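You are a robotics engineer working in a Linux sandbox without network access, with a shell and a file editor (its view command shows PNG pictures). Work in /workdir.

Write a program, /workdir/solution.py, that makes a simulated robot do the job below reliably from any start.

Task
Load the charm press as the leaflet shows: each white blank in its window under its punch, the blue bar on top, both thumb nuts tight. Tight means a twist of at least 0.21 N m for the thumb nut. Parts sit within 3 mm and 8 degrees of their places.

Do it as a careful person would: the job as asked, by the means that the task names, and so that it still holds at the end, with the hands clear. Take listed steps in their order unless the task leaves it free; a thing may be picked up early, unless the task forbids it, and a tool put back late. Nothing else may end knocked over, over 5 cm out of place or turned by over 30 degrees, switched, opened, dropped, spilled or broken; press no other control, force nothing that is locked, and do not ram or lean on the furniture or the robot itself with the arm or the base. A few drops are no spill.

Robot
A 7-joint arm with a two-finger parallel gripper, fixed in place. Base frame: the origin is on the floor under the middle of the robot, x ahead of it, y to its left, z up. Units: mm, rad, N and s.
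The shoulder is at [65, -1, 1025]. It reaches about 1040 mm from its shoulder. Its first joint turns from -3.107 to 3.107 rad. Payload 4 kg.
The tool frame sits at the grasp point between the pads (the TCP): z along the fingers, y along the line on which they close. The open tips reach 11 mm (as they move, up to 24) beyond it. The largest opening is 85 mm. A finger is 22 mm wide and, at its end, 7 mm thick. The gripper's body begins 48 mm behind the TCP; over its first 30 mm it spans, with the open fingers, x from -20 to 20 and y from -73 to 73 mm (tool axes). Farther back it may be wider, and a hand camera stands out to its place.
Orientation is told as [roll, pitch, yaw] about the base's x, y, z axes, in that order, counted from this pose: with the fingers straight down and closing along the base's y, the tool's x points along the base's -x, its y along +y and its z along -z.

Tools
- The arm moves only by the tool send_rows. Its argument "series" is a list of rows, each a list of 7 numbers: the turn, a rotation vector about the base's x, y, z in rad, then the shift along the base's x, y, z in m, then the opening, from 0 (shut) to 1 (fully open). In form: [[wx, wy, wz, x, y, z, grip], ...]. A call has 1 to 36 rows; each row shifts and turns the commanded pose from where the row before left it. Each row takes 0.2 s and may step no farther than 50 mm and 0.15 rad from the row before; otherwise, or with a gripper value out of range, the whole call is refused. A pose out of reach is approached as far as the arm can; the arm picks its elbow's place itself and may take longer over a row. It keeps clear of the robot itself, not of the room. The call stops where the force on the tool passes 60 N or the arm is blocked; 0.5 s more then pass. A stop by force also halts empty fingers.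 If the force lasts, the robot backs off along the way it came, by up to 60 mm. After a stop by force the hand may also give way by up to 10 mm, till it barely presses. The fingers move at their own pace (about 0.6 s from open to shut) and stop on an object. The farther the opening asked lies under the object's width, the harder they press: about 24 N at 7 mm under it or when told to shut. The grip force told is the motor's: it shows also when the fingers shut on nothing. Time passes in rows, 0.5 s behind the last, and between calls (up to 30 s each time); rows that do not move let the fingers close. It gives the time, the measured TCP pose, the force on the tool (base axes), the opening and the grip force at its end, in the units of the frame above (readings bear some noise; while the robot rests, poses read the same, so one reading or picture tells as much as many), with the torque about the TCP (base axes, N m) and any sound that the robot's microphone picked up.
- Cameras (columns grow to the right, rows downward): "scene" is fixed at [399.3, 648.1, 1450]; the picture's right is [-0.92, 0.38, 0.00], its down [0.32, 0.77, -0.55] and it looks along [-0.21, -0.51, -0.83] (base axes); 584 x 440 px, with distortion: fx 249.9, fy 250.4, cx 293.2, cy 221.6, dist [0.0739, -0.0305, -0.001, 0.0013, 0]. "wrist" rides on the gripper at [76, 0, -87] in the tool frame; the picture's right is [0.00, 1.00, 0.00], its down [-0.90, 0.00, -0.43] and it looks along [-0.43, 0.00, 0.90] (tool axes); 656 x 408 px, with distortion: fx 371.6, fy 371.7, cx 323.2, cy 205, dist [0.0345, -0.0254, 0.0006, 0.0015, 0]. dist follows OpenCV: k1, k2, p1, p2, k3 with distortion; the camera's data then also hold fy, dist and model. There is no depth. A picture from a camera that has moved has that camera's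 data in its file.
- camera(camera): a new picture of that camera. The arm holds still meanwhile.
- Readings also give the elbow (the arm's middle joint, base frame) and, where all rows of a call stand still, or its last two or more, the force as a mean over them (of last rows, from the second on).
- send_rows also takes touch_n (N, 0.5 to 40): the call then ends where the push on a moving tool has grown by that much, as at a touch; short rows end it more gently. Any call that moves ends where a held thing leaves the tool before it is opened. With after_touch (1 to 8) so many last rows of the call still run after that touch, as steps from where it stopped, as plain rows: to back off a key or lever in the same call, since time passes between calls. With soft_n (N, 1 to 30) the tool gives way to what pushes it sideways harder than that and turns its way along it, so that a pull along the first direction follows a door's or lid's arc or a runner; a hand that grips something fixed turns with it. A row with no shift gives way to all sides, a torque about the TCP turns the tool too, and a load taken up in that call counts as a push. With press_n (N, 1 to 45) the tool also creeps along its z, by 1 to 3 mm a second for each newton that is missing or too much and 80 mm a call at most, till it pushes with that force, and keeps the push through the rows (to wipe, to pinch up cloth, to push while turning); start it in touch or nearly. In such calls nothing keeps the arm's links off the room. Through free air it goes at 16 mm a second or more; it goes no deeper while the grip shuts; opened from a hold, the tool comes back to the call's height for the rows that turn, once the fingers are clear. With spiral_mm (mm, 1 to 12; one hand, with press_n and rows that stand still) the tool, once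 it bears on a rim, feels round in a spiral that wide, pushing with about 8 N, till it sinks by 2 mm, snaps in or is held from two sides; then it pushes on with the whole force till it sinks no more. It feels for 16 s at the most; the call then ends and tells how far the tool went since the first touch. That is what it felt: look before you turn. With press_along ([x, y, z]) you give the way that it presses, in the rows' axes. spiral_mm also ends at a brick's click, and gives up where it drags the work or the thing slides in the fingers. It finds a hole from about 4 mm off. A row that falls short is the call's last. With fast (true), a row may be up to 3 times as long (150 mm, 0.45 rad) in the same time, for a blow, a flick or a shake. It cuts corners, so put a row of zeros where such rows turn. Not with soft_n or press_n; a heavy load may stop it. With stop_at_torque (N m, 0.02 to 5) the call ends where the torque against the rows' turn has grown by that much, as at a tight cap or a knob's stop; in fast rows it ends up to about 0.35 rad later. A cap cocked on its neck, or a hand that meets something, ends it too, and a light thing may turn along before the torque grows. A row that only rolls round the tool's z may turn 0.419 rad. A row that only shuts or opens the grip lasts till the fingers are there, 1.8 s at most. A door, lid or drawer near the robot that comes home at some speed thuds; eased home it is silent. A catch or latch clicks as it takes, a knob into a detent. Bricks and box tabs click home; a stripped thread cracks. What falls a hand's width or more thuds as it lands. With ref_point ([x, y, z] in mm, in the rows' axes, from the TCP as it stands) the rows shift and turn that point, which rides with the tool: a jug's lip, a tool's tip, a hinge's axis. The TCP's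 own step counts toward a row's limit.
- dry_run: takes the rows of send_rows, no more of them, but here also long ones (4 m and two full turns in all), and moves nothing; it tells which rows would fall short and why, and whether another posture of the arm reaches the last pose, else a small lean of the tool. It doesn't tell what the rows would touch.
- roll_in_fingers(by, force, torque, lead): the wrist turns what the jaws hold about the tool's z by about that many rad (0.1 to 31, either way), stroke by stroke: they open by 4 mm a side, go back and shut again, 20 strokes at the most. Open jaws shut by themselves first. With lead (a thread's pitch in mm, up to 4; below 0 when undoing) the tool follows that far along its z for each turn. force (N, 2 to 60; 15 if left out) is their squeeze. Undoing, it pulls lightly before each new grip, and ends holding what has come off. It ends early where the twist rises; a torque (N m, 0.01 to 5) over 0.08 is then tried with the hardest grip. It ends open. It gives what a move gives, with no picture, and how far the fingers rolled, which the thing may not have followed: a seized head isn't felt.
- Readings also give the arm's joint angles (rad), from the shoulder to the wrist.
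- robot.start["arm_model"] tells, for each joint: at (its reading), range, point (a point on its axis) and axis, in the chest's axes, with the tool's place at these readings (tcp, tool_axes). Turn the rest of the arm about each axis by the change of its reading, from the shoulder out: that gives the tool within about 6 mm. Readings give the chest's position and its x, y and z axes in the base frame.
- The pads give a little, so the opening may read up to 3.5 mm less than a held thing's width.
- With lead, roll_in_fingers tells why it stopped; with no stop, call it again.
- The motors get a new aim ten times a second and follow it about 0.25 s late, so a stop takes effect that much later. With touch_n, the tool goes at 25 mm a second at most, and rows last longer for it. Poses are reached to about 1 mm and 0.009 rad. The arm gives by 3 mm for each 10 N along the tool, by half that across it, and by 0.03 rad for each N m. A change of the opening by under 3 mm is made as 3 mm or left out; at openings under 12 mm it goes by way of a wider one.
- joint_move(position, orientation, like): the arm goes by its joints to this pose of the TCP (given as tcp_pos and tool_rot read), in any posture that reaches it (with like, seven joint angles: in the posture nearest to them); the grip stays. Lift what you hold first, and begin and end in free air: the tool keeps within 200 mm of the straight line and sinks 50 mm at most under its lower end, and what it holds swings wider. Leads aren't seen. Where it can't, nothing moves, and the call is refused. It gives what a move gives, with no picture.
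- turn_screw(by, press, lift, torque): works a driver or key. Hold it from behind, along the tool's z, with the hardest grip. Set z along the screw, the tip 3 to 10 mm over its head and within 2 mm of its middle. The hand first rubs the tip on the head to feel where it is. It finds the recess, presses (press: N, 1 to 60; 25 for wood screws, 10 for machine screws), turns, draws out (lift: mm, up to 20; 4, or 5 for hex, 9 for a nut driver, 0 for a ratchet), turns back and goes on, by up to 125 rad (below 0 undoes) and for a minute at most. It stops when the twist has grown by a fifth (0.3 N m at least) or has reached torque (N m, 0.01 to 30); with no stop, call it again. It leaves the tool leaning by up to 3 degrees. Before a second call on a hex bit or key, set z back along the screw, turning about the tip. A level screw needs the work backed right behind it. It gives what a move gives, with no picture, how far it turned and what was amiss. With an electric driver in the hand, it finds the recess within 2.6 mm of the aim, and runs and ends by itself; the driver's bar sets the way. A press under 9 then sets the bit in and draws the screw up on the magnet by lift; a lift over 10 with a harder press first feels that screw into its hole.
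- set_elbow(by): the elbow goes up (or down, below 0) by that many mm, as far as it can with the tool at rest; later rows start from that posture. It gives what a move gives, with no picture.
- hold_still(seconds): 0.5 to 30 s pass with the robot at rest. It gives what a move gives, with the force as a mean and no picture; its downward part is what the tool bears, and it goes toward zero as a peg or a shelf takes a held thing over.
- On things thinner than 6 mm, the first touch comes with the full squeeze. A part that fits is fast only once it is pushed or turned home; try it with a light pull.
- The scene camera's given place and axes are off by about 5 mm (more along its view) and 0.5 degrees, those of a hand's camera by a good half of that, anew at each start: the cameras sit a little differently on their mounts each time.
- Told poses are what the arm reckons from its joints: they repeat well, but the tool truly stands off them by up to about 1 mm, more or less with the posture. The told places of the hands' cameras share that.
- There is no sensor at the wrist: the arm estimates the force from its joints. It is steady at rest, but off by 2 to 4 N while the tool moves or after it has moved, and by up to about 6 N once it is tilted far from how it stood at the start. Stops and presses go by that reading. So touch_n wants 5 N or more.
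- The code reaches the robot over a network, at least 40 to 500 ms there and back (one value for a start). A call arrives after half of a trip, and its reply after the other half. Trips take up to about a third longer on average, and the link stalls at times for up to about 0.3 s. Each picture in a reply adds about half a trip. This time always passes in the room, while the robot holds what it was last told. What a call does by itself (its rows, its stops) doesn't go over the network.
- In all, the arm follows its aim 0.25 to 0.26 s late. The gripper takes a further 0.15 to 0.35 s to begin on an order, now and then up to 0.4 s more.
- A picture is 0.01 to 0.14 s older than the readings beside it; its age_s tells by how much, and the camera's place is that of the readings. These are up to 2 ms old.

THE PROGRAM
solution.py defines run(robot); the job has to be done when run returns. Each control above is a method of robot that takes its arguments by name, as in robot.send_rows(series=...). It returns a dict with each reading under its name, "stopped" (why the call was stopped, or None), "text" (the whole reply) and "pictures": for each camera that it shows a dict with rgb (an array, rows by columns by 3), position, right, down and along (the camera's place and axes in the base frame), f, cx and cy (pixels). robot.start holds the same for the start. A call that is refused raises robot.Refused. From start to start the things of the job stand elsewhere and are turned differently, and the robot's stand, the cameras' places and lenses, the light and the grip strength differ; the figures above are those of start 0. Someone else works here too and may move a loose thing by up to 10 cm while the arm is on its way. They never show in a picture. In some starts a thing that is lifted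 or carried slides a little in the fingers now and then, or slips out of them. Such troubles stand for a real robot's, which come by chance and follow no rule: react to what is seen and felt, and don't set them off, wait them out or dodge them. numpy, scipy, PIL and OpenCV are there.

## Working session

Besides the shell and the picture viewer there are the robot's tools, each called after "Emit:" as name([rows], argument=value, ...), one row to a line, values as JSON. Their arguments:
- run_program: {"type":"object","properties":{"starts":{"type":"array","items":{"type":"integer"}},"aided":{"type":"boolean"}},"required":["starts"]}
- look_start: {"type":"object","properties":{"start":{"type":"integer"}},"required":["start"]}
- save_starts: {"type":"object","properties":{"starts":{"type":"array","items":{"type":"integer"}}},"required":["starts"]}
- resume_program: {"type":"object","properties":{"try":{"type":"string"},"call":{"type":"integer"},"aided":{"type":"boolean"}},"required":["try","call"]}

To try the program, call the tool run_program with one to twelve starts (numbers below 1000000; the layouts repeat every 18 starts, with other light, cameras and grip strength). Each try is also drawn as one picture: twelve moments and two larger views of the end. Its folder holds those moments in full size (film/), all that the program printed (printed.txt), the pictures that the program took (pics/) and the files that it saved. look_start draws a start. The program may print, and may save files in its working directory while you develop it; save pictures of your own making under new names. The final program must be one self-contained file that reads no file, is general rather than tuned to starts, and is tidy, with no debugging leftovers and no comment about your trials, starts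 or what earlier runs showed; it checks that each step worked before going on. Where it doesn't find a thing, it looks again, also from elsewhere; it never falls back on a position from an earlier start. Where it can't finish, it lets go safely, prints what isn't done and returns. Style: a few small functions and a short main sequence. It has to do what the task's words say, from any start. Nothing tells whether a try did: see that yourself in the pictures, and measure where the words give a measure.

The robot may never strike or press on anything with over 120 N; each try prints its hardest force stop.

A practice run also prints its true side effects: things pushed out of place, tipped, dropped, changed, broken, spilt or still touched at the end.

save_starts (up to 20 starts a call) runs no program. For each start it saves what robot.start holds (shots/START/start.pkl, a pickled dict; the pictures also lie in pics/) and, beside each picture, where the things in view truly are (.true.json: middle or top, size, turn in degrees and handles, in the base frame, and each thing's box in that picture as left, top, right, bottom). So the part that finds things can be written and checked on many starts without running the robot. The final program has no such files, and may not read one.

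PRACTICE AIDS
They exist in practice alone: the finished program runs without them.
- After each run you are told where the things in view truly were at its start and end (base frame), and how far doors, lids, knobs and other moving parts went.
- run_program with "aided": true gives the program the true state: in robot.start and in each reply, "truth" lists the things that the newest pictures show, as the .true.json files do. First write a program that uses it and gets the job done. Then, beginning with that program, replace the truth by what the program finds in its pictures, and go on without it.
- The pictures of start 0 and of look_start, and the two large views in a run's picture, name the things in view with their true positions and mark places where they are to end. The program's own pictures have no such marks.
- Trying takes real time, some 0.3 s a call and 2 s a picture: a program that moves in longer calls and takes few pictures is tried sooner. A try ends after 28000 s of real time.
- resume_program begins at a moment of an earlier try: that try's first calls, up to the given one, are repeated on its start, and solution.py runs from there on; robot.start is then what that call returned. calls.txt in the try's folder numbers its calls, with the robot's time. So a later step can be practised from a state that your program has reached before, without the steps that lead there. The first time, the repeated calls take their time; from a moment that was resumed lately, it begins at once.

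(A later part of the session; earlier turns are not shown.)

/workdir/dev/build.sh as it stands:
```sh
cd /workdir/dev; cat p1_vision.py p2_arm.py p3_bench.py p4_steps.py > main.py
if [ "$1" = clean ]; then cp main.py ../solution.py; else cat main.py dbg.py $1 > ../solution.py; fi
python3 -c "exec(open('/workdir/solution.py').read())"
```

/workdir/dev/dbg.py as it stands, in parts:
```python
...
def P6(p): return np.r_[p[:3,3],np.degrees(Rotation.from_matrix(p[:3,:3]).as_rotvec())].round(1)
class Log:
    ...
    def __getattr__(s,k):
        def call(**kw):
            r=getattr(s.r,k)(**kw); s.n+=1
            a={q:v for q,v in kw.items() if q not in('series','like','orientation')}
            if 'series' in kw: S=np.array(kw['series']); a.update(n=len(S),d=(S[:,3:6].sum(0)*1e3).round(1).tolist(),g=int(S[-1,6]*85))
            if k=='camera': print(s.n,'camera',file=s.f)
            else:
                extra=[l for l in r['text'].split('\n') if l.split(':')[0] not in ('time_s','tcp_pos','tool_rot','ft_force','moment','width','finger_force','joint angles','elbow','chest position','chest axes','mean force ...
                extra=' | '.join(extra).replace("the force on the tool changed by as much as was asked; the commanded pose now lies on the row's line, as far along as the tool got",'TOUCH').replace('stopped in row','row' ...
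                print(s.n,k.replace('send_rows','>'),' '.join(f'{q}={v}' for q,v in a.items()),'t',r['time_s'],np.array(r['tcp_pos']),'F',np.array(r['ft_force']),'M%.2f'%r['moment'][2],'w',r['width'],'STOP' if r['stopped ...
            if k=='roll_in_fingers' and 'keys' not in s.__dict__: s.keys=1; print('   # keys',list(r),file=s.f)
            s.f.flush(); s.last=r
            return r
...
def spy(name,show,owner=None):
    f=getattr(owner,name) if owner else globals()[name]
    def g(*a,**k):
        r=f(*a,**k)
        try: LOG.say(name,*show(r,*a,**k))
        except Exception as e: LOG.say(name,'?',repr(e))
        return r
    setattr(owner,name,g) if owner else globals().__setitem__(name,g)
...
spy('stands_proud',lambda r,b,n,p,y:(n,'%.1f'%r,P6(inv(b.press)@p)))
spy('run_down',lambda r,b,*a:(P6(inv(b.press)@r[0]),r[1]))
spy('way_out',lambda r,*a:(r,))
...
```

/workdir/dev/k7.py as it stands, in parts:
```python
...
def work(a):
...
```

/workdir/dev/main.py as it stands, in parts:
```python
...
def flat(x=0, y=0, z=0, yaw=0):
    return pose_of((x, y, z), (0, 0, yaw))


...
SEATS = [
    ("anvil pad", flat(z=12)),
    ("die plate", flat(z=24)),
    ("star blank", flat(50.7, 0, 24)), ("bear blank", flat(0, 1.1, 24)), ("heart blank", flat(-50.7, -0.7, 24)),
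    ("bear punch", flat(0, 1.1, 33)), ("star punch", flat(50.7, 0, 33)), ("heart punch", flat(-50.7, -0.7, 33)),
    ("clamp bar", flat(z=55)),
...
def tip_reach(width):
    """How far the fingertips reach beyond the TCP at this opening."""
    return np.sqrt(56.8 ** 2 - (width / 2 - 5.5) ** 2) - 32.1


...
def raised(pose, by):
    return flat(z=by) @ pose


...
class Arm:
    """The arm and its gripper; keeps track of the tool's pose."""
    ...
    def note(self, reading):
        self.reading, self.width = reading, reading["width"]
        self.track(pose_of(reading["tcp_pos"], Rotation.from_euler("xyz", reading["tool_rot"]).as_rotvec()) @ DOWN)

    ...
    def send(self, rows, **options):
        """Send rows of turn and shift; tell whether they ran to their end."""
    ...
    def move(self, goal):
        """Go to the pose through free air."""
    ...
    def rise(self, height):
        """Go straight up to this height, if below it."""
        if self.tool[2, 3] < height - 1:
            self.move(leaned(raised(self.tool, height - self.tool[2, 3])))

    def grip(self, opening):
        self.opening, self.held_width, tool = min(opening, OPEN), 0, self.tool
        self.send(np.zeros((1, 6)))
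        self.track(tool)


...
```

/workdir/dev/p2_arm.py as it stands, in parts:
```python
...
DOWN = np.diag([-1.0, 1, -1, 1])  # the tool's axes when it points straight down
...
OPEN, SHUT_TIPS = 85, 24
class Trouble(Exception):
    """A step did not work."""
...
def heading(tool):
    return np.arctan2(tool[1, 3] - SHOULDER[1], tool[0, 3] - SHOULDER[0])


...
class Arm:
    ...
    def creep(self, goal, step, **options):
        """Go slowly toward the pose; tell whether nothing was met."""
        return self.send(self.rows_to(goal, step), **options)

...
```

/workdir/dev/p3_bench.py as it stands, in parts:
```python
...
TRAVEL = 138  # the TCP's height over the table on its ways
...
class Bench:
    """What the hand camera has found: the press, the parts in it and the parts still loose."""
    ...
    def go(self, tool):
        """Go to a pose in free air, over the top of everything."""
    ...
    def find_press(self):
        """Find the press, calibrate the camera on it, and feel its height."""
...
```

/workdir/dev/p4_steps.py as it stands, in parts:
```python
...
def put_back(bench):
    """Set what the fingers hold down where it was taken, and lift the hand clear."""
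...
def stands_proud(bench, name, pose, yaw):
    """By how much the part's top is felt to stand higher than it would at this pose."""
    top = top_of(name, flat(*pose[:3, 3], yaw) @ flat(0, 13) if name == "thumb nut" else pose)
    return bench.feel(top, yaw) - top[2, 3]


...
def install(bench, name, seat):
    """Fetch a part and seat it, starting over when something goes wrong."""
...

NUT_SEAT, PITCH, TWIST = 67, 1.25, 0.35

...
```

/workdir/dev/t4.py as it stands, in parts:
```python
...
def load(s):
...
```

Emit:
run_program(starts=[35,36,37,38,39,40])

```text
start 35: the program ran to its end; ended at 1284 s after 414 calls; force stops 0; side effects: none; picture: runs/015_start35/film.png
truly, at the start (base frame, mm): anvil pad middle [507.0, 388.0, 741.0], turned -129.0 degrees; die plate middle [676.0, 221.0, 742.0], turned -78.0 degrees; heart blank middle [618.0, 452.0, 739.0], turned 135.0 degrees; heart punch middle [438.0, 140.0, 746.0], turned 62.0 degrees; bear blank middle [398.0, 333.0, 739.0], turned -68.0 degrees; bear punch middle [659.0, 57.0, 746.0], turned 138.0 degrees; star blank middle [421.0, 254.0, 739.0], turned -79.0 degrees; star punch middle [527.0, -165.0, 746.0], turned -152.0 degrees; clamp bar middle [647.0, -119.0, 741.0], turned 92.0 degrees; thumb nut middle [516.0, -61.0, 742.0], turned 23.0 degrees; thumb nut middle [370.0, 49.0, 742.0], turned 71.0 degrees
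truly, at the end (base frame, mm): anvil pad middle [563.0, 150.0, 753.0], turned -90.0 degrees; die plate middle [564.0, 150.0, 766.0], turned -90.0 degrees; heart punch middle [563.0, 202.0, 779.0], turned -91.0 degrees; bear punch middle [565.0, 150.0, 779.0], turned -90.0 degrees; star punch middle [566.0, 99.0, 779.0], turned -90.0 degrees; clamp bar middle [563.0, 150.0, 796.0], turned -90.0 degrees; thumb nut middle [563.0, 61.0, 809.0], turned 22.0 degrees; thumb nut middle [563.0, 239.0, 809.0], turned 140.0 degrees; leaflet middle [881.0, 112.0, 868.0], turned -91.0 degrees; party hat middle [558.0, 585.0, 753.0], turned -90.0 degrees; bear ear middle [453.0, 585.0, 745.0], turned -90.0 degrees

start 36: the program ran to its end; ended at 1090 s after 394 calls; force stops 0; side effects: none; picture: runs/015_start36/film.png
truly, at the start (base frame, mm): anvil pad middle [576.0, 518.0, 741.0], turned 170.0 degrees; die plate middle [719.0, 295.0, 742.0], turned 98.0 degrees; heart blank middle [453.0, 486.0, 739.0], turned -124.0 degrees; heart punch middle [574.0, -103.0, 746.0], turned 42.0 degrees; bear blank middle [438.0, 194.0, 739.0], turned -77.0 degrees; bear punch middle [592.0, 10.0, 746.0], turned -51.0 degrees; star blank middle [617.0, 353.0, 739.0], turned -57.0 degrees; star punch middle [460.0, 76.0, 746.0], turned -176.0 degrees; clamp bar middle [665.0, -38.0, 741.0], turned -86.0 degrees; thumb nut middle [482.0, -37.0, 742.0], turned -138.0 degrees; thumb nut middle [544.0, 139.0, 742.0], turned -104.0 degrees
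truly, at the end (base frame, mm): anvil pad middle [614.0, 200.0, 753.0], turned 90.0 degrees; die plate middle [614.0, 200.0, 766.0], turned -90.0 degrees; heart punch middle [613.0, 251.0, 779.0], turned -90.0 degrees; bear punch middle [615.0, 200.0, 779.0], turned -90.0 degrees; star punch middle [615.0, 147.0, 779.0], turned -162.0 degrees; clamp bar middle [613.0, 200.0, 796.0], turned -90.0 degrees; thumb nut middle [613.0, 289.0, 809.0], turned -94.0 degrees; thumb nut middle [613.0, 111.0, 809.0], turned -104.0 degrees; leaflet middle [935.0, 175.0, 868.0], turned -90.0 degrees; party hat middle [608.0, 635.0, 753.0], turned -90.0 degrees; bear ear middle [503.0, 635.0, 745.0], turned -90.0 degrees

start 37: the program ran to its end; ended at 1089 s after 404 calls; force stops 0; side effects: none; picture: runs/015_start37/film.png
truly, at the start (base frame, mm): anvil pad middle [708.0, 279.0, 741.0], turned -97.0 degrees; die plate middle [788.0, 78.0, 742.0], turned -66.0 degrees; heart blank middle [529.0, 14.0, 739.0], turned -125.0 degrees; heart punch middle [804.0, -69.0, 746.0], turned -178.0 degrees; bear blank middle [520.0, 273.0, 739.0], turned -3.0 degrees; bear punch middle [531.0, -82.0, 746.0], turned 166.0 degrees; star blank middle [589.0, 102.0, 739.0], turned -59.0 degrees; star punch middle [544.0, -190.0, 746.0], turned 166.0 degrees; clamp bar middle [760.0, -191.0, 741.0], turned -163.0 degrees; thumb nut middle [635.0, -275.0, 742.0], turned -98.0 degrees; thumb nut middle [594.0, 0.0, 742.0], turned 100.0 degrees
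truly, at the end (base frame, mm): anvil pad middle [664.0, 50.0, 753.0], turned -90.0 degrees; die plate middle [664.0, 50.0, 766.0], turned -90.0 degrees; heart punch middle [663.0, 101.0, 779.0], turned -90.0 degrees; bear punch middle [665.0, 50.0, 779.0], turned -90.0 degrees; star punch middle [666.0, -1.0, 779.0], turned -90.0 degrees; clamp bar middle [663.0, 50.0, 796.0], turned -90.0 degrees; thumb nut middle [663.0, 139.0, 809.0], turned -46.0 degrees; thumb nut middle [663.0, -39.0, 809.0], turned 99.0 degrees; leaflet middle [995.0, 8.0, 868.0], turned -86.0 degrees; party hat middle [658.0, 485.0, 753.0], turned -90.0 degrees; bear ear middle [553.0, 485.0, 745.0], turned -90.0 degrees
Trying again: the fingers missed the star punch.

start 38: the program ran to its end; ended at 1025 s after 385 calls; force stops 0; side effects: none; picture: runs/015_start38/film.png
truly, at the start (base frame, mm): anvil pad middle [584.0, 442.0, 741.0], turned -6.0 degrees; die plate middle [649.0, 241.0, 742.0], turned -83.0 degrees; heart blank middle [434.0, 412.0, 739.0], turned -2.0 degrees; heart punch middle [469.0, 123.0, 746.0], turned -167.0 degrees; bear blank middle [502.0, 48.0, 739.0], turned 149.0 degrees; bear punch middle [449.0, 205.0, 746.0], turned -123.0 degrees; star blank middle [467.0, 281.0, 739.0], turned -120.0 degrees; star punch middle [523.0, -80.0, 746.0], turned -44.0 degrees; clamp bar middle [674.0, 14.0, 741.0], turned 113.0 degrees; thumb nut middle [410.0, -62.0, 742.0], turned 50.0 degrees; thumb nut middle [634.0, -128.0, 742.0], turned 110.0 degrees
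truly, at the end (base frame, mm): anvil pad middle [564.0, 201.0, 753.0], turned 90.0 degrees; die plate middle [563.0, 200.0, 766.0], turned -90.0 degrees; heart punch middle [563.0, 252.0, 779.0], turned -90.0 degrees; bear punch middle [565.0, 200.0, 779.0], turned -90.0 degrees; star punch middle [563.0, 151.0, 779.0], turned 54.0 degrees; clamp bar middle [563.0, 200.0, 796.0], turned -90.0 degrees; thumb nut middle [563.0, 111.0, 809.0], turned 54.0 degrees; thumb nut middle [563.0, 289.0, 809.0], turned 152.0 degrees; leaflet middle [856.0, 274.0, 868.0], turned -94.0 degrees; party hat middle [558.0, 635.0, 753.0], turned -90.0 degrees

start 39: the program ran to its end; ended at 1189 s after 421 calls; force stops 0; side effects: none; picture: runs/015_start39/film.png
truly, at the start (base frame, mm): anvil pad middle [529.0, 438.0, 741.0], turned 49.0 degrees; die plate middle [695.0, 256.0, 742.0], turned -81.0 degrees; heart blank middle [461.0, 205.0, 739.0], turned -146.0 degrees; heart punch middle [573.0, -84.0, 746.0], turned 113.0 degrees; bear blank middle [539.0, 192.0, 739.0], turned -45.0 degrees; bear punch middle [523.0, 40.0, 746.0], turned -135.0 degrees; star blank middle [536.0, 272.0, 739.0], turned -102.0 degrees; star punch middle [504.0, 123.0, 746.0], turned 100.0 degrees; clamp bar middle [745.0, 16.0, 741.0], turned -90.0 degrees; thumb nut middle [572.0, -236.0, 742.0], turned -177.0 degrees; thumb nut middle [585.0, -145.0, 742.0], turned 78.0 degrees
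truly, at the end (base frame, mm): anvil pad middle [614.0, 150.0, 753.0], turned 90.0 degrees; die plate middle [613.0, 150.0, 766.0], turned -90.0 degrees; heart punch middle [612.0, 202.0, 779.0], turned -92.0 degrees; bear punch middle [615.0, 150.0, 779.0], turned -90.0 degrees; star punch middle [612.0, 98.0, 779.0], turned 127.0 degrees; clamp bar middle [613.0, 150.0, 796.0], turned -90.0 degrees; thumb nut middle [613.0, 239.0, 809.0], turned -114.0 degrees; thumb nut middle [613.0, 61.0, 809.0], turned 104.0 degrees; leaflet middle [916.0, 207.0, 868.0], turned -98.0 degrees; party hat middle [608.0, 585.0, 753.0], turned -90.0 degrees; bear ear middle [503.0, 585.0, 745.0], turned -90.0 degrees

start 40: the program ran to its end; ended at 1090 s after 406 calls; force stops 0; side effects: none; picture: runs/015_start40/film.png
truly, at the start (base frame, mm): anvil pad middle [600.0, 346.0, 741.0], turned 12.0 degrees; die plate middle [792.0, 241.0, 742.0], turned -84.0 degrees; heart blank middle [523.0, 429.0, 739.0], turned 108.0 degrees; heart punch middle [755.0, 89.0, 746.0], turned -62.0 degrees; bear blank middle [581.0, 145.0, 739.0], turned -137.0 degrees; bear punch middle [543.0, -321.0, 746.0], turned -153.0 degrees; star blank middle [503.0, 170.0, 739.0], turned -87.0 degrees; star punch middle [496.0, -146.0, 746.0], turned 17.0 degrees; clamp bar middle [702.0, -104.0, 741.0], turned 169.0 degrees; thumb nut middle [559.0, -141.0, 742.0], turned -84.0 degrees; thumb nut middle [654.0, -227.0, 742.0], turned -119.0 degrees; bear ear middle [553.0, 535.0, 745.0], turned -90.0 degrees
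truly, at the end (base frame, mm): anvil pad middle [664.0, 99.0, 753.0], turned 90.0 degrees; die plate middle [664.0, 100.0, 766.0], turned -90.0 degrees; heart punch middle [663.0, 151.0, 779.0], turned -90.0 degrees; bear punch middle [665.0, 101.0, 779.0], turned -90.0 degrees; star punch middle [663.0, 50.0, 779.0], turned 54.0 degrees; clamp bar middle [663.0, 100.0, 796.0], turned -90.0 degrees; thumb nut middle [663.0, 11.0, 809.0], turned -77.0 degrees; thumb nut middle [663.0, 189.0, 809.0], turned -76.0 degrees; leaflet middle [996.0, 93.0, 868.0], turned -101.0 degrees; party hat middle [658.0, 535.0, 753.0], turned -90.0 degrees; bear ear middle [553.0, 535.0, 745.0], turned -90.0 degrees
Trying again: the fingers missed the bear blank.
```

```bash
cd /workdir/runs && for s in 35 36 37; do echo == $s; grep -n "roll_in\|run_down\|TROUBLE\|TWIST" 015_start$s/log.txt | sed 's/force=15 torque=0.35 lead=1.25//' | cut -c1-420 | head -22; done
```

```text
== 35
404:293 roll_in_fingers by=27.646015351590183  t 564.5 [563.1 238.5 835.3] F [-0.8 -0.5 -0.6] M0.07 w 44.0  fingers rolled: 15.882 | strokes: 6
406:294 roll_in_fingers by=11.764015351590183  t 622.3 [563.6 239.  834.3] F [-0.7  0.9  0.9] M0.01 w 44.0  fingers rolled: 11.764 | strokes: 5
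412:   # run_down [-88.7  -0.7  68.8   0.    0.   90. ] False
417:303 roll_in_fingers by=30.0  t 705.3 [563.   60.6 834.2] F [-0.9 -1.1 -0.8] M-0.04 w 45.2  fingers rolled: 16.057 | strokes: 6
418:304 roll_in_fingers by=30.0  t 777.1 [563.1  60.8 832.4] F [-0.3  0.3  0.9] M0.15 w 44.0  fingers rolled: 15.708 | strokes: 6
419:305 roll_in_fingers by=15.987208334564857  t 850.1 [563.8  60.9 833.3] F [-0.7  0.3 -0.7] M0.20 w 43.6  fingers rolled: 11.868 | strokes: 6
420:306 roll_in_fingers by=4.119208334564856  t 900.6 [563.6  60.2 834.2] F [ 0.7 -2.3 -0.8] M0.19 w 44.4  fingers rolled: 4.119 | strokes: 6
426:   # run_down [89.1 -0.4 66.4  0.   0.  90. ] False
431:315 roll_in_fingers by=9.550441666912857  t 946.2 [563.4  60.2 830. ] F [-0.9 -0.6 -1.2] M0.02 w 45.2 STOP fingers rolled: 3.595 | strokes: 4 | stopped: the twist at the wrist rose to the torque asked for
437:   # run_down [89.1 -0.4 66.1  0.   0.  90. ] True
442:324 roll_in_fingers by=21.614157456697548  t 992.7 [563.2 237.7 831.4] F [-0.4 -0.7  0.1] M0.01 w 44.0 STOP fingers rolled: 5.079 | strokes: 4 | stopped: it turns too hard, or the strokes slip, at about 0.22 N m
448:   # run_down [-88.7  -0.7  67.6   0.    0.   90. ] False
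453:333 roll_in_fingers by=15.582299561805488  t 1076.1 [563.2 238.6 830.9] F [-0.4 -1.4 -1.8] M-0.10 w 45.2 STOP fingers rolled: 10.158 | strokes: 6 | stopped: the twist at the wrist rose to the torque asked for
459:   # run_down [-88.7  -0.7  67.    0.    0.   90. ] True
464:342 roll_in_fingers by=8.042477193189985  t 1138.2 [563.   61.3 829.8] F [-1.3 -0.7 -0.2] M0.09 w 45.6  fingers rolled: 8.046 | strokes: 6
470:   # run_down [89.1 -0.4 66.7  0.   0.  90. ] False
475:351 roll_in_fingers by=11.0584061406363  t 1195.8 [563.   60.4 830.5] F [-1.4 -0.2  0.3] M0.09 w 45.2 STOP fingers rolled: 3.7 | strokes: 5 | stopped: the twist at the wrist rose to the torque asked for
481:   # run_down [89.1 -0.4 66.5  0.   0.  90. ] True
511:   # TWIST -1 [(0.017, -0.01), (0.017, 0.15), (0.012, 0.21), (0.009, 0.19), (0.002, 0.1), (0.002, 0.23), (-0.003, 0.12), (-0.01, 0.23), (-0.016, 0.29), (-0.017, 0.28), (-0.023, 0.11), (-0.03, 0.29), (-0.031, 0.24), (-0.037, 0.06), (-0.044, 0.31), (-0.049, 0.29), (-0.051, 0.12), (-0.056, 0.12), (-0.065, 0.31), (-0.066, -0.02), (-0.072, 0.31), (-0.073, 0.26)]
542:   # TWIST 1 [(-0.042, 0.22), (-0.042, 0.28), (-0.035, 0.3), (-0.033, 0.31), (-0.026, 0.24), (-0.021, 0.27), (-0.012, 0.33), (-0.012, 0.33), (-0.003, 0.34), (-0.003, 0.43), (0.005, 0.37), (0.005, 0.43), (0.014, 0.36), (0.016, 0.47), (0.021, 0.27), (0.031, 0.33), (0.033, 0.34), (0.037, 0.22), (0.04, 0.22), (0.045, 0.18), (0.049, 0.12), (0.054, 0.13)]
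== 36
407:293 roll_in_fingers by=27.646015351590183  t 584.0 [613.6 289.2 832. ] F [-0.6 -1.7 -0.6] M-0.15 w 45.1  fingers rolled: 15.708 | strokes: 6
409:294 roll_in_fingers by=11.938015351590183  t 643.3 [613.5 289.2 828.9] F [ 0.4 -1.1  1.3] M-0.09 w 45.1  fingers rolled: 11.938 | strokes: 5
415:   # run_down [-89.   -0.6  68.7   0.    0.   90.1] False
420:303 roll_in_fingers by=30.0  t 725.0 [613.5 111.5 833.1] F [ 0.4 -0.6 -0.1] M-0.12 w 43.9  fingers rolled: 15.882 | strokes: 6
421:304 roll_in_fingers by=30.0  t 797.9 [613.2 111.5 828.9] F [ 0.6 -1.   0. ] M-0.02 w 43.9  fingers rolled: 15.708 | strokes: 6
422:305 roll_in_fingers by=16.16220833456486  t 849.1 [614.2 111.7 828.2] F [-0.4 -0.8 -1. ] M-0.04 w 43.2 STOP fingers rolled: 5.986 | strokes: 5 | stopped: the twist at the wrist rose to the torque asked for
428:   # run_down [88.9  0.1 66.5  0.   0.  90.1] True
433:314 roll_in_fingers by=21.11150263212364  t 922.0 [613.6 288.8 829. ] F [ 1.7 -0.6  0.8] M-0.11 w 45.1 STOP fingers rolled: 5.882 | strokes: 6 | stopped: it turns too hard, or the strokes slip, at about 0.21 N m
439:   # run_down [-89.   -0.6  67.5   0.    0.   90.1] False
444:323 roll_in_fingers by=15.079644737231007  t 971.2 [613.1 288.3 827.9] F [ 1.  -0.7 -0.7] M-0.19 w 44.4 STOP fingers rolled: 4.049 | strokes: 5 | stopped: the twist at the wrist rose to the torque asked for
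450:   # run_down [-89.   -0.6  66.9   0.    0.   90.1] True
455:332 roll_in_fingers by=10.053096491487338  t 1000.6 [612.3 111.  828.8] F [ 0.2 -1.4  0.4] M0.11 w 43.9 STOP fingers rolled: 0.017 | strokes: 2 | stopped: the twist at the wrist rose to the torque asked for
461:   # run_down [88.9  0.1 66.7  0.   0.  90.1] True
490:   # TWIST -1 [(-0.023, -0.5), (-0.028, -0.28), (-0.037, -0.15), (-0.04, -0.25), (-0.044, -0.13), (-0.052, -0.33), (-0.054, -0.22), (-0.058, -0.17), (-0.063, -0.26), (-0.066, -0.13), (-0.072, -0.16), (-0.08, -0.24), (-0.087, -0.29), (-0.091, -0.19), (-0.096, -0.11), (-0.098, -0.02), (-0.105, 0.06), (-0.108, 0.0), (-0.113, -0.16), (-0.117, -0.2), (-0.12, 0.04), (-0.126, 0.01)]
521:   # TWIST 1 [(-0.054, -0.01), (-0.054, -0.08), (-0.051, -0.14), (-0.047, -0.18), (-0.042, -0.12), (-0.038, -0.11), (-0.033, -0.18), (-0.028, -0.21), (-0.023, -0.23), (-0.012, -0.26), (-0.007, -0.3), (-0.003, -0.26), (0.002, -0.19), (0.007, -0.21), (0.012, -0.22), (0.017, -0.25), (0.026, -0.1), (0.03, -0.18), (0.037, -0.14), (0.038, 0.03), (0.044, -0.13), (0.047, -0.2)]
== 37
239:   # TROUBLE the fingers missed the star punch
427:312 roll_in_fingers by=27.646015351590183  t 620.9 [663.3 139.1 834.8] F [-1.2 -1.1 -0.1] M-0.07 w 44.5  fingers rolled: 15.708 | strokes: 6
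429:313 roll_in_fingers by=11.938015351590183  t 680.0 [663.7 139.4 832.8] F [-0.2  0.2 -0.5] M-0.10 w 44.8  fingers rolled: 11.938 | strokes: 5
435:   # run_down [-88.8  -0.   69.    0.    0.   90. ] False
440:322 roll_in_fingers by=30.0  t 761.6 [663.  -39.4 833.4] F [-0.6  0.1 -0.2] M0.07 w 43.7  fingers rolled: 15.708 | strokes: 6
441:323 roll_in_fingers by=30.0  t 821.5 [662.5 -39.2 831.5] F [-0.7 -1.  -1.3] M0.06 w 43.7  fingers rolled: 12.566 | strokes: 5
442:324 roll_in_fingers by=19.478208334564854  t 884.5 [662.9 -39.4 829.5] F [-0.6 -1.1 -0.5] M-0.07 w 43.7 STOP fingers rolled: 9.442 | strokes: 6 | stopped: the twist at the wrist rose to the torque asked for
448:   # run_down [89.3  0.1 66.5  0.   0.  90. ] True
453:333 roll_in_fingers by=22.61946710584651  t 968.9 [663.1 139.2 830.5] F [ 0.5 -0.4 -0.7] M0.07 w 44.1 STOP fingers rolled: 8.639 | strokes: 8 | stopped: the twist at the wrist rose to the torque asked for
459:   # run_down [-88.8  -0.   67.    0.    0.   90. ] True
464:342 roll_in_fingers by=10.053096491487338  t 997.7 [663.  -39.4 829.3] F [-0.5 -1.   0.2] M-0.01 w 44.1 STOP fingers rolled: 0.035 | strokes: 2 | stopped: the twist at the wrist rose to the torque asked for
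470:   # run_down [89.3  0.1 66.5  0.   0.  90. ] True
499:   # TWIST -1 [(-0.002, -0.02), (-0.002, -0.32), (-0.007, 0.06), (-0.014, 0.03), (-0.017, 0.02), (-0.026, -0.15), (-0.028, -0.42), (-0.033, 0.06), (-0.037, -0.28), (-0.038, -0.03), (-0.044, 0.01), (-0.049, 0.15), (-0.052, 0.22), (-0.054, 0.23), (-0.059, 0.02), (-0.065, -0.05), (-0.068, 0.34), (-0.075, 0.03), (-0.08, 0.17), (-0.084, 0.29), (-0.086, 0.29), (-0.091, 0.53)]
530:   # TWIST 1 [(-0.035, 0.1), (-0.035, -0.11), (-0.028, -0.23), (-0.026, -0.15), (-0.019, -0.08), (-0.012, -0.15), (-0.009, -0.06), (-0.007, 0.08), (0.0, -0.04), (0.007, -0.01), (0.01, -0.04), (0.017, -0.04), (0.024, -0.01), (0.026, -0.11), (0.03, -0.06), (0.037, -0.09), (0.045, 0.06), (0.047, 0.05), (0.052, -0.05), (0.059, 0.02), (0.07, 0.03), (0.072, -0.04)]
```

View /workdir/runs/015_start35/film.png

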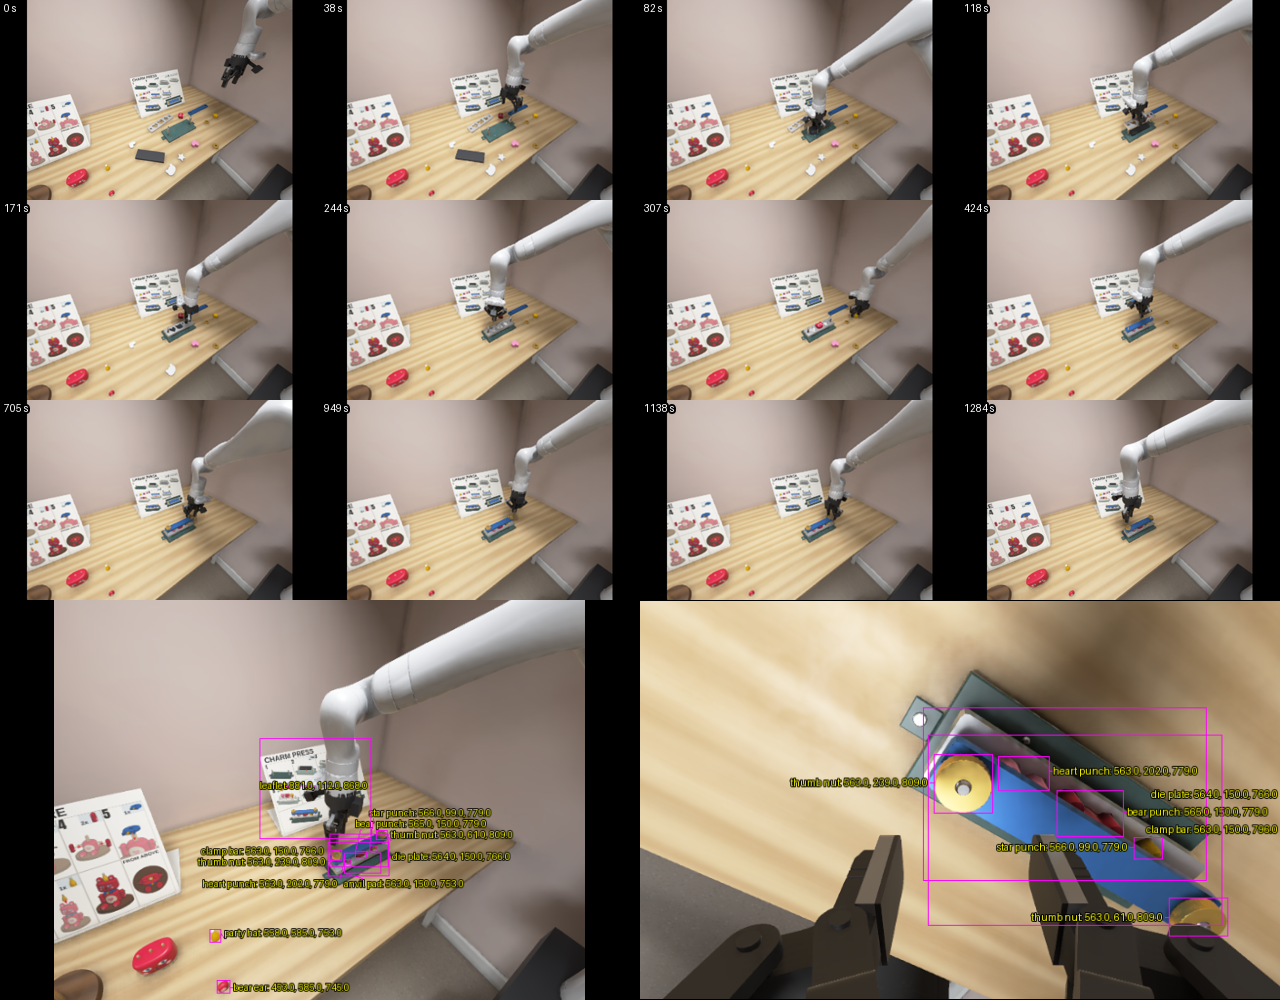

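```bash
cd /workdir/dev && cp ../solution.py keep_015.py && sed -n 429,434p ../runs/015_start36/log.txt | cut -c1-200; grep -n "^31[2-4]" ../runs/015_start36/calls.txt | cut -c1-200; cat > y1.py <<'EOF'


def run(robot):
    arm=Arm(robot); f=open('log.txt','w'); arm.opening=46
    def say(*a): print(*a,file=f); f.flush()
    def truth():
        r=robot.camera(camera='wrist')
        t=[t for t in r['truth'] if 'nut' in str(t)]
        return t
    say(truth())
    def tr():
        t=truth(); t=min(t,key=lambda q:abs(q['middle'][1]-arm.tool[1,3]))
        return t['middle'],[v for k,v in t.items() if 'turn' in k]
    def rest(n=1,s=1.0):
        return [robot.hold_still(seconds=s)['moment'][2] for _ in range(n)]
    say('open',rest(5),rest(3,5))
    def turn(a,dz=0): arm.send(np.array([[0,0,a/k,0,0,dz/k/1000] for k in [int(abs(a)/.14)+1] for _ in range(k)]))
    turn(1.2)
    for stroke in range(6):
        arm.grip(0); say('stroke',stroke,arm.tool[:3,3].round(1),arm.width,arm.reading['finger_force'],rest(2),tr())
        for k in range(8):
            turn(-.3,-.3/2/pi*1.25*(stroke<4)); m=arm.reading['moment'][2]
            say(round(arm.reading['joint angles'][6],3),m,rest(2),tr() if k%2 else '')
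        arm.grip(46); say('open',rest(2),tr()); turn(2.4)
    turn(-1.2); arm.grip(0); say('undo',rest(2),tr())
    for k in range(20):
        turn(.03 if k<10 else .2); m=arm.reading['moment'][2]
        say(round(arm.reading['joint angles'][6],3),m,rest(2),tr())
    arm.grip(46); arm.rise(900)
EOF
cat main.py y1.py > ../solution.py; python3 -c "
import json,glob
f=glob.glob('/workdir/shots/*/pics/*scene*.true.json')[0]; d=json.load(open(f)); print(str(d)[:600])"
```

```text
310 > n=3 d=[0.0, 0.0, 33.5] g=46 t 858.1 [604.7 120.9 872.4] F [-0.8 -2.7 -0.6] M0.03 w 45.6  
311 > n=34 d=[7.8, 167.8, 0.0] g=46 t 865.7 [612.4 289.4 872.7] F [ 0.1 -2.8  1.8] M0.04 w 45.6  
312 > n=2 d=[0.0, 0.0, -19.3] g=46 t 866.8 [612.1 288.9 853.1] F [ 0.9 -1.5  0.6] M-0.02 w 45.6  
313 > touch_n=8 n=8 d=[0.0, 0.0, -22.0] g=46 t 869.2 [611.8 289.1 830.2] F [ 0.3 -2.6  1.5] M-0.08 w 45.6  
314 roll_in_fingers by=21.11150263212364 force=15 torque=0.35 lead=1.25 t 922.0 [613.6 288.8 829. ] F [ 1.7 -0.6  0.8] M-0.11 w 45.1 STOP fingers rolled: 5.882 | strokes: 6 | stopped: it turns too har
315 > n=3 d=[0.0, 0.0, 43.5] g=46 t 923.3 [613.5 288.8 873.2] F [-0.4 -1.9 -0.1] M-0.10 w 45.1  
312:312 866.8 s send_rows
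313:313 869.2 s send_rows
314:314 922.0 s roll_in_fingers
{'time_s': 0.0, 'things': [{'name': 'anvil pad', 'centre': [530.0, 437.0, 741.0], 'size': [148.0, 48.0, 12.0], 'yaw': 49.0, 'tilt': 0, 'foot_top_z': [735.0, 747.0], 'box': [200, 302, 266, 327]}, {'name': 'die plate', 'centre': [695.0, 256.0, 742.0], 'size': [208.0, 52.0, 14.0], 'yaw': -81.0, 'tilt': 0, 'foot_top_z': [735.0, 749.0], 'box': [231, 222, 289, 266]}, {'name': 'heart blank', 'centre': [461.0, 205.0, 739.0], 'size': [40.0, 34.0, 9.0], 'yaw': -146.0, 'tilt': 0, 'foot_top_z': [735.0, 744.0], 'box': [316, 276, 332, 289]}, {'name': 'heart punch', 'centre': [573.0, -84.0, 746.0], 'size': [
```

```bash
cd /workdir/dev && python3 - <<'EOF'
s=open('y1.py').read()
s=s.replace("""        t=[t for t in r['truth'] if 'nut' in str(t)]""","""        t=r['truth']; t=t['things'] if isinstance(t,dict) else t
        t=[q for q in t if 'nut' in q['name']]""")
s=s.replace("""t=truth(); t=min(t,key=lambda q:abs(q['middle'][1]-arm.tool[1,3]))
        return t['middle'],[v for k,v in t.items() if 'turn' in k]""","""t=truth()
        return [(q['centre'][1:],q['yaw']) for q in t]""")
open('y1.py','w').write(s)
EOF
cat main.py y1.py > ../solution.py
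```

```text
(no output)
```

Emit:
resume_program(try="015_start36", call=313, aided=true)

```text
start 36: the program ran to its end; ended at 1351 s after 320 calls; force stops 0; side effects: none; picture: runs/016_start36/film.png
truly, at the start (base frame, mm): anvil pad middle [576.0, 518.0, 741.0], turned 170.0 degrees; die plate middle [719.0, 295.0, 742.0], turned 98.0 degrees; heart blank middle [453.0, 486.0, 739.0], turned -124.0 degrees; heart punch middle [574.0, -103.0, 746.0], turned 42.0 degrees; bear blank middle [438.0, 194.0, 739.0], turned -77.0 degrees; bear punch middle [592.0, 10.0, 746.0], turned -51.0 degrees; star blank middle [617.0, 353.0, 739.0], turned -57.0 degrees; star punch middle [460.0, 76.0, 746.0], turned -176.0 degrees; clamp bar middle [665.0, -38.0, 741.0], turned -86.0 degrees; thumb nut middle [482.0, -37.0, 742.0], turned -138.0 degrees; thumb nut middle [544.0, 139.0, 742.0], turned -104.0 degrees
truly, at the end (base frame, mm): anvil pad middle [614.0, 200.0, 753.0], turned 90.0 degrees; die plate middle [613.0, 200.0, 766.0], turned -90.0 degrees; heart punch middle [613.0, 251.0, 779.0], turned -90.0 degrees; bear punch middle [615.0, 200.0, 779.0], turned -90.0 degrees; star punch middle [615.0, 147.0, 779.0], turned -162.0 degrees; clamp bar middle [613.0, 200.0, 796.0], turned -90.0 degrees; thumb nut middle [613.0, 289.0, 809.0], turned 13.0 degrees; thumb nut middle [613.0, 111.0, 809.0], turned -103.0 degrees; leaflet middle [935.0, 175.0, 868.0], turned -90.0 degrees; party hat middle [608.0, 635.0, 753.0], turned -90.0 degrees; bear ear middle [503.0, 635.0, 745.0], turned -90.0 degrees
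```

```bash
cd /workdir/runs && cut -c1-170 016_start36/log.txt | sed 's/\[289.0, 8\(..\).0\]/\1/; s/, (\[111.0[^)]*)//; s/(\[111.0[^)]*), //' | head -100
```

```text
[{'name': 'thumb nut', 'centre': [613.0, 289.0, 811.0], 'size': [30.0, 29.0, 14.0], 'yaw': 123.0, 'tilt': 0, 'foot_top_z': [804.0, 818.0]}, {'name': 'thumb nut', 'centre'
open [-0.09, -0.09, -0.09, -0.09, -0.1] [-0.09, -0.08, -0.08]
stroke 0 [612.3 288.3 829.9] 29.5 24.0 [-0.14, -0.16] [(11, 123.0)]
0.759 -0.12 [-0.15, -0.18] 
0.494 -0.06 [-0.1, -0.1] [(11, 89.0)]
0.23 -0.06 [-0.08, -0.08] 
-0.035 -0.13 [-0.07, -0.09] [(11, 58.0)]
-0.293 -0.04 [-0.09, -0.09] 
-0.557 -0.12 [-0.12, -0.15] [(11, 24.0)]
-0.82 0.03 [0.0, 0.0] 
-1.082 0.08 [0.06, 0.04] [(10, -7.0)]
open [0.04, 0.02] [(10, -7.0)]
stroke 1 [612.1 288.3 830.3] 29.2 24.1 [-0.05, -0.06] [(10, -7.0)]
0.761 0.04 [-0.01, 0.02] 
0.497 -0.04 [-0.06, -0.07] [(10, -42.0)]
0.234 0.06 [0.05, 0.03] 
-0.033 -0.04 [-0.03, -0.03] [(10, -77.0)]
-0.291 -0.03 [-0.03, -0.03] 
-0.555 0.0 [-0.04, -0.03] [(10, -113.0)]
-0.824 0.08 [0.04, 0.05] 
-1.084 -0.08 [-0.11, -0.1] [(10, -147.0)]
open [-0.14, -0.16] [(10, -147.0)]
stroke 2 [612.5 289.1 830.4] 29.5 23.7 [-0.04, -0.03] [(10, -147.0)]
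0.763 -0.03 [-0.06, -0.08] 
0.497 -0.03 [-0.07, -0.07] [(10, 179.0)]
0.229 0.01 [-0.02, -0.03] 
-0.03 0.08 [0.03, 0.01] [(10, 144.0)]
-0.295 -0.09 [-0.12, -0.15] 
-0.552 0.08 [0.03, 0.03] [(10, 110.0)]
-0.82 0.1 [0.01, 0.01] 
-1.08 0.0 [-0.09, -0.09] [(10, 76.0)]
open [-0.11, -0.09] [(10, 75.0)]
stroke 3 [612.5 288.4 830.6] 30.0 24.1 [-0.04, -0.03] [(10, 75.0)]
0.766 0.08 [-0.02, -0.01] 
0.501 0.14 [0.06, 0.02] [(09, 41.0)]
0.236 0.12 [0.01, -0.01] 
-0.033 0.08 [-0.01, 0.05] [(09, 25.0)]
-0.286 0.24 [0.17, 0.16] 
-0.552 0.22 [0.12, 0.1] [(09, -7.0)]
-0.817 0.16 [0.04, 0.01] 
-1.079 0.14 [0.02, -0.06] [(09, -41.0)]
open [0.0, 0.0] [(09, -41.0)]
stroke 4 [611.9 288.9 831.1] 29.5 23.5 [-0.12, -0.05] [(09, -41.0)]
0.768 0.23 [0.12, 0.05] 
0.501 0.08 [0.0, -0.01] [(09, -63.0)]
0.236 0.08 [0.0, -0.06] 
-0.023 0.39 [0.23, 0.14] [(09, -79.0)]
-0.284 0.27 [0.16, 0.08] 
-0.553 0.19 [0.11, 0.09] [(09, -97.0)]
-0.817 0.12 [0.08, 0.05] 
-1.079 0.02 [-0.11, -0.17] [(09, -97.0)]
open [-0.16, -0.16] [(09, -97.0)]
stroke 5 [612.3 288.5 830. ] 29.5 23.7 [-0.05, -0.12] [(09, -97.0)]
0.77 0.34 [0.35, 0.2] 
0.501 0.17 [0.09, 0.01] [(09, -97.0)]
0.237 0.26 [0.28, 0.25] 
-0.026 0.13 [0.02, 0.01] [(09, -97.0)]
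-0.284 0.39 [0.28, 0.25] 
-0.555 0.13 [0.13, 0.07] [(09, -97.0)]
-0.815 -0.02 [0.02, 0.01] 
-1.079 0.06 [-0.13, -0.12] [(09, -97.0)]
open [-0.04, -0.04] [(09, -97.0)]
undo [-0.09, -0.25] [(09, -97.0)]
-0.012 -0.32 [-0.24, -0.21] [(09, -96.0)]
0.016 -0.22 [-0.11, -0.04] [(09, -96.0)]
0.038 -0.2 [-0.17, 0.06] [(09, -96.0)]
0.066 -0.27 [-0.1, -0.16] [(09, -96.0)]
0.089 -0.26 [-0.26, -0.16] [(09, -96.0)]
0.119 -0.17 [0.02, 0.05] [(09, -96.0)]
0.148 -0.19 [-0.18, -0.12] [(09, -95.0)]
0.171 -0.12 [-0.08, -0.03] [(09, -95.0)]
0.199 -0.18 [-0.11, -0.08] [(09, -95.0)]
0.229 -0.09 [-0.04, 0.08] [(09, -95.0)]
0.396 -0.43 [-0.32, -0.17] [(09, -89.0)]
0.574 -0.29 [-0.19, -0.11] [(09, -78.0)]
0.756 -0.44 [-0.31, -0.24] [(09, -67.0)]
0.93 -0.38 [-0.25, -0.17] [(09, -55.0)]
1.107 -0.36 [-0.29, -0.25] [(09, -44.0)]
1.283 -0.33 [-0.2, -0.18] [(09, -33.0)]
1.464 -0.27 [-0.15, -0.13] [(09, -21.0)]
1.642 -0.21 [-0.07, -0.12] [(09, -10.0)]
1.822 -0.17 [-0.08, -0.04] [(09, 2.0)]
2.0 -0.33 [-0.22, -0.22] [(09, 13.0)]
```

```bash
cd /workdir/dev && cat > y2.py <<'EOF'


def run(robot):
    arm=Arm(robot); f=open('log.txt','w'); arm.opening=46
    def say(*a): print(*a,file=f); f.flush()
    def tr():
        t=robot.camera(camera='wrist')['truth']; t=t['things'] if isinstance(t,dict) else t
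        return [q['yaw'] for q in t if 'nut' in q['name'] and q['centre'][1]>200]
    def turn(a,dz=0): arm.send(np.array([[0,0,a/k,0,0,dz/k/1000] for k in [int(abs(a)/.4)+1] for _ in range(k)]))
    home=arm.tool.copy()
    for k in range(3):
        arm.note(robot.roll_in_fingers(by=12 if k==0 else 4,force=60,torque=0.45,lead=1.25)); r=arm.reading
        say('roll',r['time_s'],r['tcp_pos'],r['fingers rolled'],r['strokes'],r['stopped'],r['joint angles'][6],tr())
        if k==0: say(r['text'])
    arm.move(raised(home,-1)); turn(1.3)
    for stroke in range(2):
        arm.grip(0); say('stroke',arm.tool[:3,3].round(1),arm.width,arm.reading['finger_force'],arm.reading['moment'][2],tr()); out=[]
        for k in range(36):
            turn(-.07); r=arm.reading; out.append((r['width'],r['moment'][2],r['finger_force']))
        say(out); say(tr()); arm.grip(46); turn(2.52)
        if stroke==0:
            out=[]
            for k in range(36):
                turn(-.07); r=arm.reading; out.append((r['width'],r['moment'][2],r['finger_force']))
            say(out); turn(2.52)
    arm.rise(900)
EOF
cat main.py y2.py > ../solution.py
```

```text
(no output)
```

Emit:
resume_program(try="015_start36", call=313, aided=true)

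```text
start 36: the program ran to its end; ended at 1120 s after 128 calls; force stops 0; side effects: none; picture: runs/017_start36/film.png
truly, at the start (base frame, mm): anvil pad middle [576.0, 518.0, 741.0], turned 170.0 degrees; die plate middle [719.0, 295.0, 742.0], turned 98.0 degrees; heart blank middle [453.0, 486.0, 739.0], turned -124.0 degrees; heart punch middle [574.0, -103.0, 746.0], turned 42.0 degrees; bear blank middle [438.0, 194.0, 739.0], turned -77.0 degrees; bear punch middle [592.0, 10.0, 746.0], turned -51.0 degrees; star blank middle [617.0, 353.0, 739.0], turned -57.0 degrees; star punch middle [460.0, 76.0, 746.0], turned -176.0 degrees; clamp bar middle [665.0, -38.0, 741.0], turned -86.0 degrees; thumb nut middle [482.0, -37.0, 742.0], turned -138.0 degrees; thumb nut middle [544.0, 139.0, 742.0], turned -104.0 degrees
truly, at the end (base frame, mm): anvil pad middle [614.0, 200.0, 753.0], turned 90.0 degrees; die plate middle [614.0, 200.0, 766.0], turned -90.0 degrees; heart punch middle [613.0, 251.0, 779.0], turned -90.0 degrees; bear punch middle [615.0, 200.0, 779.0], turned -90.0 degrees; star punch middle [615.0, 147.0, 779.0], turned -162.0 degrees; clamp bar middle [613.0, 200.0, 796.0], turned -90.0 degrees; thumb nut middle [613.0, 289.0, 809.0], turned -97.0 degrees; thumb nut middle [613.0, 111.0, 809.0], turned -104.0 degrees; leaflet middle [935.0, 175.0, 868.0], turned -90.0 degrees; party hat middle [608.0, 635.0, 753.0], turned -90.0 degrees; bear ear middle [503.0, 635.0, 745.0], turned -90.0 degrees
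```

```bash
cd /workdir/runs && cut -c1-900 017_start36/log.txt | head -40
```

```text
roll 930.0 [612.8, 288.7, 828.1] 12.008 5 None -2.3 [-97.0]
time_s: 930.0
tcp_pos: [612.8, 288.7, 828.1]
tool_rot: [-0.002, -0.005, 1.063]
ft_force: [0.4, -1.9, -0.5]
mean force: [0.42, -1.9, -0.61]
moment: [0.17, 0.21, -0.09]
width: 45.1
finger_force: 0.0
joint angles: [0.693, 0.965, 0.489, 1.098, -0.436, 1.168, -2.3]
elbow: [330.9, 217.9, 1262.0]
chest position: [-0.1, 0.3, 1024.8]
chest axes: [[1.0, 0.0, 0.0], [0.0, 1.0, 0.0], [0.0, 0.0, 1.0]]
fingers rolled: 12.008
strokes: 5
roll 965.1 [613.1, 288.8, 828.5] 3.997 3 None -0.274 [-97.0]
roll 988.9 [613.3, 288.7, 829.2] 3.997 3 None -1.005 [-97.0]
stroke [612.1 288.3 828.9] 30.0 24.0 0.1 [-97.0]
[(30.0, 0.14, 23.3), (29.5, 0.12, 23.6), (29.2, 0.05, 23.7), (28.8, -0.01, 23.3), (28.3, 0.23, 23.5), (29.2, 0.3, 23.8), (29.5, 0.32, 23.8), (30.0, 0.23, 23.2), (30.0, 0.12, 24.1), (30.0, 0.17, 23.4), (29.5, 0.06, 23.3), (29.2, -0.11, 23.5), (28.8, -0.08, 23.6), (28.3, 0.4, 24.4), (29.2, 0.4, 23.9), (29.5, 0.35, 24.4), (30.0, 0.26, 23.8), (30.0, 0.18, 23.5), (30.0, 0.13, 23.6), (29.5, 0.09, 24.5), (29.2, 0.08, 23.5), (28.8, -0.15, 23.9), (28.8, 0.37, 23.8), (29.2, 0.31, 24.3), (29.5, 0.22, 23.7), (30.0, 0.26, 24.1), (30.0, 0.19, 23.9), (30.0, 0.0, 23.7), (29.5, 0.11, 23.8), (29.2, 0.08, 23.5), (28.8, -0.12, 23.6), (28.8, 0.29, 23.9), (29.2, 0.41, 23.4), (29.5, 0.4, 23.0), (30.0, 0.22, 23.7), (30.0, 0.17, 24.0)]
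[-97.0]
[(46.0, -0.15, 0.1), (46.0, -0.08, 0.1), (46.0, -0.18, 0.1), (46.0, -0.14, 0.0), (46.0, -0.03, 0.0), (46.0, -0.04, 0.1), (46.0, -0.02, 0.1), (46.0, -0.01, 0.1), (46.0, -0.02, 0.1), (46.0, 0.02, 0.1), (46.0, -0.05, 0.1), (46.0, 0.0, 0.0), (46.0, 0.03, 0.1), (46.4, -0.06, 0.0), (46.0, -0.09, 0.0), (46.0, -0.07, 0.1), (46.0, 0.0, 0.0), (46.0, -0.14, 0.0), (46.0, -0.12, 0.0), (46.0, 0.0, 0.1), (46.0, -0.13, 0.0), (46.0, -0.05, 0.0), (46.0, 0.0, 0.2), (46.0, -0.03, 0.0), (46.0, -0.07, 0.0), (46.0, -0.17, 0.1), (46.0, -0.05, 0.1), (46.0, 0.02, 0.1), (46.0, 0.0, 0.1), (46.0, -0.07, 0.1), (46.0, -0.07, 0.0), (46.0, 0.08, 0.1), (46.0, -0.02, 0.0), (46.0, -0.09, 0.2), (46.0, 0.02, 0.0), (46.0, -0.02, 0.1)]
stroke [611.5 288.6 829.2] 30.0 23.9 -0.08 [-97.0]
[(30.0, 0.16, 24.0), (29.5, -0.04, 23.7), (29.2, -0.03, 23.6), (28.8, -0.03, 24.4), (28.3, 0.25, 23.9), (29.2, 0.31, 23.9), (29.5, 0.24, 23.7), (30.0, 0.25, 23.9), (30.0, 0.07, 23.9), (30.0, -0.06, 23.6), (29.5, 0.17, 23.6), (29.2, 0.1, 23.7), (28.8, 0.03, 23.9), (28.8, 0.22, 23.8), (29.2, 0.31, 24.0), (29.5, 0.14, 24.2), (30.0, 0.12, 23.8), (30.0, 0.29, 23.7), (30.0, 0.22, 23.5), (29.5, 0.03, 24.2), (29.2, -0.04, 23.6), (28.8, -0.1, 23.8), (28.3, 0.22, 23.6), (29.2, 0.29, 23.4), (29.5, 0.3, 24.0), (30.0, 0.16, 23.4), (30.0, 0.13, 24.0), (30.0, 0.07, 24.1), (29.5, 0.12, 24.3), (29.2, 0.14, 23.6), (28.8, -0.01, 24.1), (28.8, 0.26, 23.7), (29.2, 0.39, 23.5), (29.5, 0.28, 23.9), (30.0, 0.14, 23.2), (30.0, 0.11, 23.1)]
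[-97.0]
```

```bash
cd /workdir/dev && python3 - <<'EOF'
s=open('p4_steps.py').read()
a=s.index('NUT_SEAT, PITCH')
s=s[:a]+'''NUT_SEAT, NUT_WIDTH, PITCH, TIGHT = 67, 29, 1.25, 0.21


def straddle(bench, nut, turn):
    """Bring the open fingers down round the nut, with the wrist at this turn. Returns the tool's pose."""
    tool = flat(*nut[:3, 3], heading(nut) - pi + turn) @ flat(z=4 + tip_reach(NUT_WIDTH)) @ DOWN
    bench.arm.opening = NUT_WIDTH + 17
    bench.go(raised(tool, 22))
    if not bench.arm.creep(tool, 3, touch_n=8):
        raise Trouble("the fingers met something on the way down to a thumb nut")
    return tool


def run_down(bench, nut):
    """Roll the nut down its thread till it just meets the bar. Returns its pose there."""
    arm, seat = bench.arm, flat(*nut[:2, 3], bench.table + NUT_SEAT)
    for _ in range(4):
        straddle(bench, nut, 0)
        left, stopped = (nut[2, 3] - seat[2, 3] - 0.3) / PITCH * 2 * pi, False
        while left > 0.5 and not stopped:
            arm.note(arm.robot.roll_in_fingers(by=float(min(left, 30)), force=15, torque=2 * TIGHT, lead=PITCH))
            left, stopped = left - max(arm.reading["fingers rolled"], 0.5), arm.reading["stopped"]
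        arm.rise(bench.table + TRAVEL)
        proud = stands_proud(bench, "thumb nut", seat, arm.yaw)
        if abs(proud) < 1.5:
            return seat
        if proud > 0:
            nut = raised(seat, proud)
    raise Trouble("a thumb nut does not run down its thread")


def twist_withstood(arm):
    """Turn the nut with the hardest grip. If it stands still, so that the jaws ride over its corners,
    return the twist that this took; else 0."""
    at_rest, readings = arm.reading["moment"][2], []
    arm.grip(0)
    for turns in [[-0.13] * 10] + [[-0.1]] * 13:
        arm.send([(0, 0, turn, 0, 0, 0) for turn in turns])
        readings.append((arm.width, arm.reading["moment"][2] - at_rest))
    arm.grip(NUT_WIDTH + 17)
    widths, twists = np.transpose(readings)
    return np.sort(twists)[-2] if (widths - np.minimum.accumulate(widths)).max() > 0.95 else 0


def tighten(bench, nut):
    tool = straddle(bench, nut, 1.3)
    for _ in range(8):
        if twist_withstood(bench.arm) > TIGHT:
            return bench.arm.rise(bench.table + TRAVEL)
        bench.arm.move(tool)
    raise Trouble("a thumb nut does not come tight")


# ---------------------------------------------------------------- the job

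def stand_clear(bench):
    """Leave nothing in the fingers, and lift the hand off the work."""
    try:
        put_back(bench)
        bench.arm.grip(OPEN)
        bench.arm.rise(bench.table + 200)
    except (Trouble, bench.arm.robot.Refused) as trouble:
        print(f"The hand is not clear: {trouble}.")


def run(robot):
    bench = Bench(Arm(robot))
    try:
        bench.find_press()
        for name, seat in SEATS:
            install(bench, name, seat)
        near, far = [run_down(bench, pose) for name, pose in bench.placed[::-1] if name == "thumb nut"]
        for nut in (far, near, far):
            tighten(bench, nut)
        print("The press is loaded and both thumb nuts are tight.")
    except (Trouble, robot.Refused) as trouble:
        print(f"Stopped because {trouble}. Not done: {', '.join([*bench.wanted.elements(), 'tightening the nuts'])}.")
    stand_clear(bench)
'''
open('p4_steps.py','w').write(s)
s=open('dbg.py').read()
s=s.replace("spy('run_down',lambda r,b,*a:(P6(inv(b.press)@r[0]),r[1]))","spy('twist_withstood',lambda r,a:('%.2f'%r,))")
s=s.replace("'w',r['width'],","'w',r['width'],'ff',r['finger_force'],")
open('dbg.py','w').write(s)
EOF
sh build.sh
```

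```text
(no output)
```

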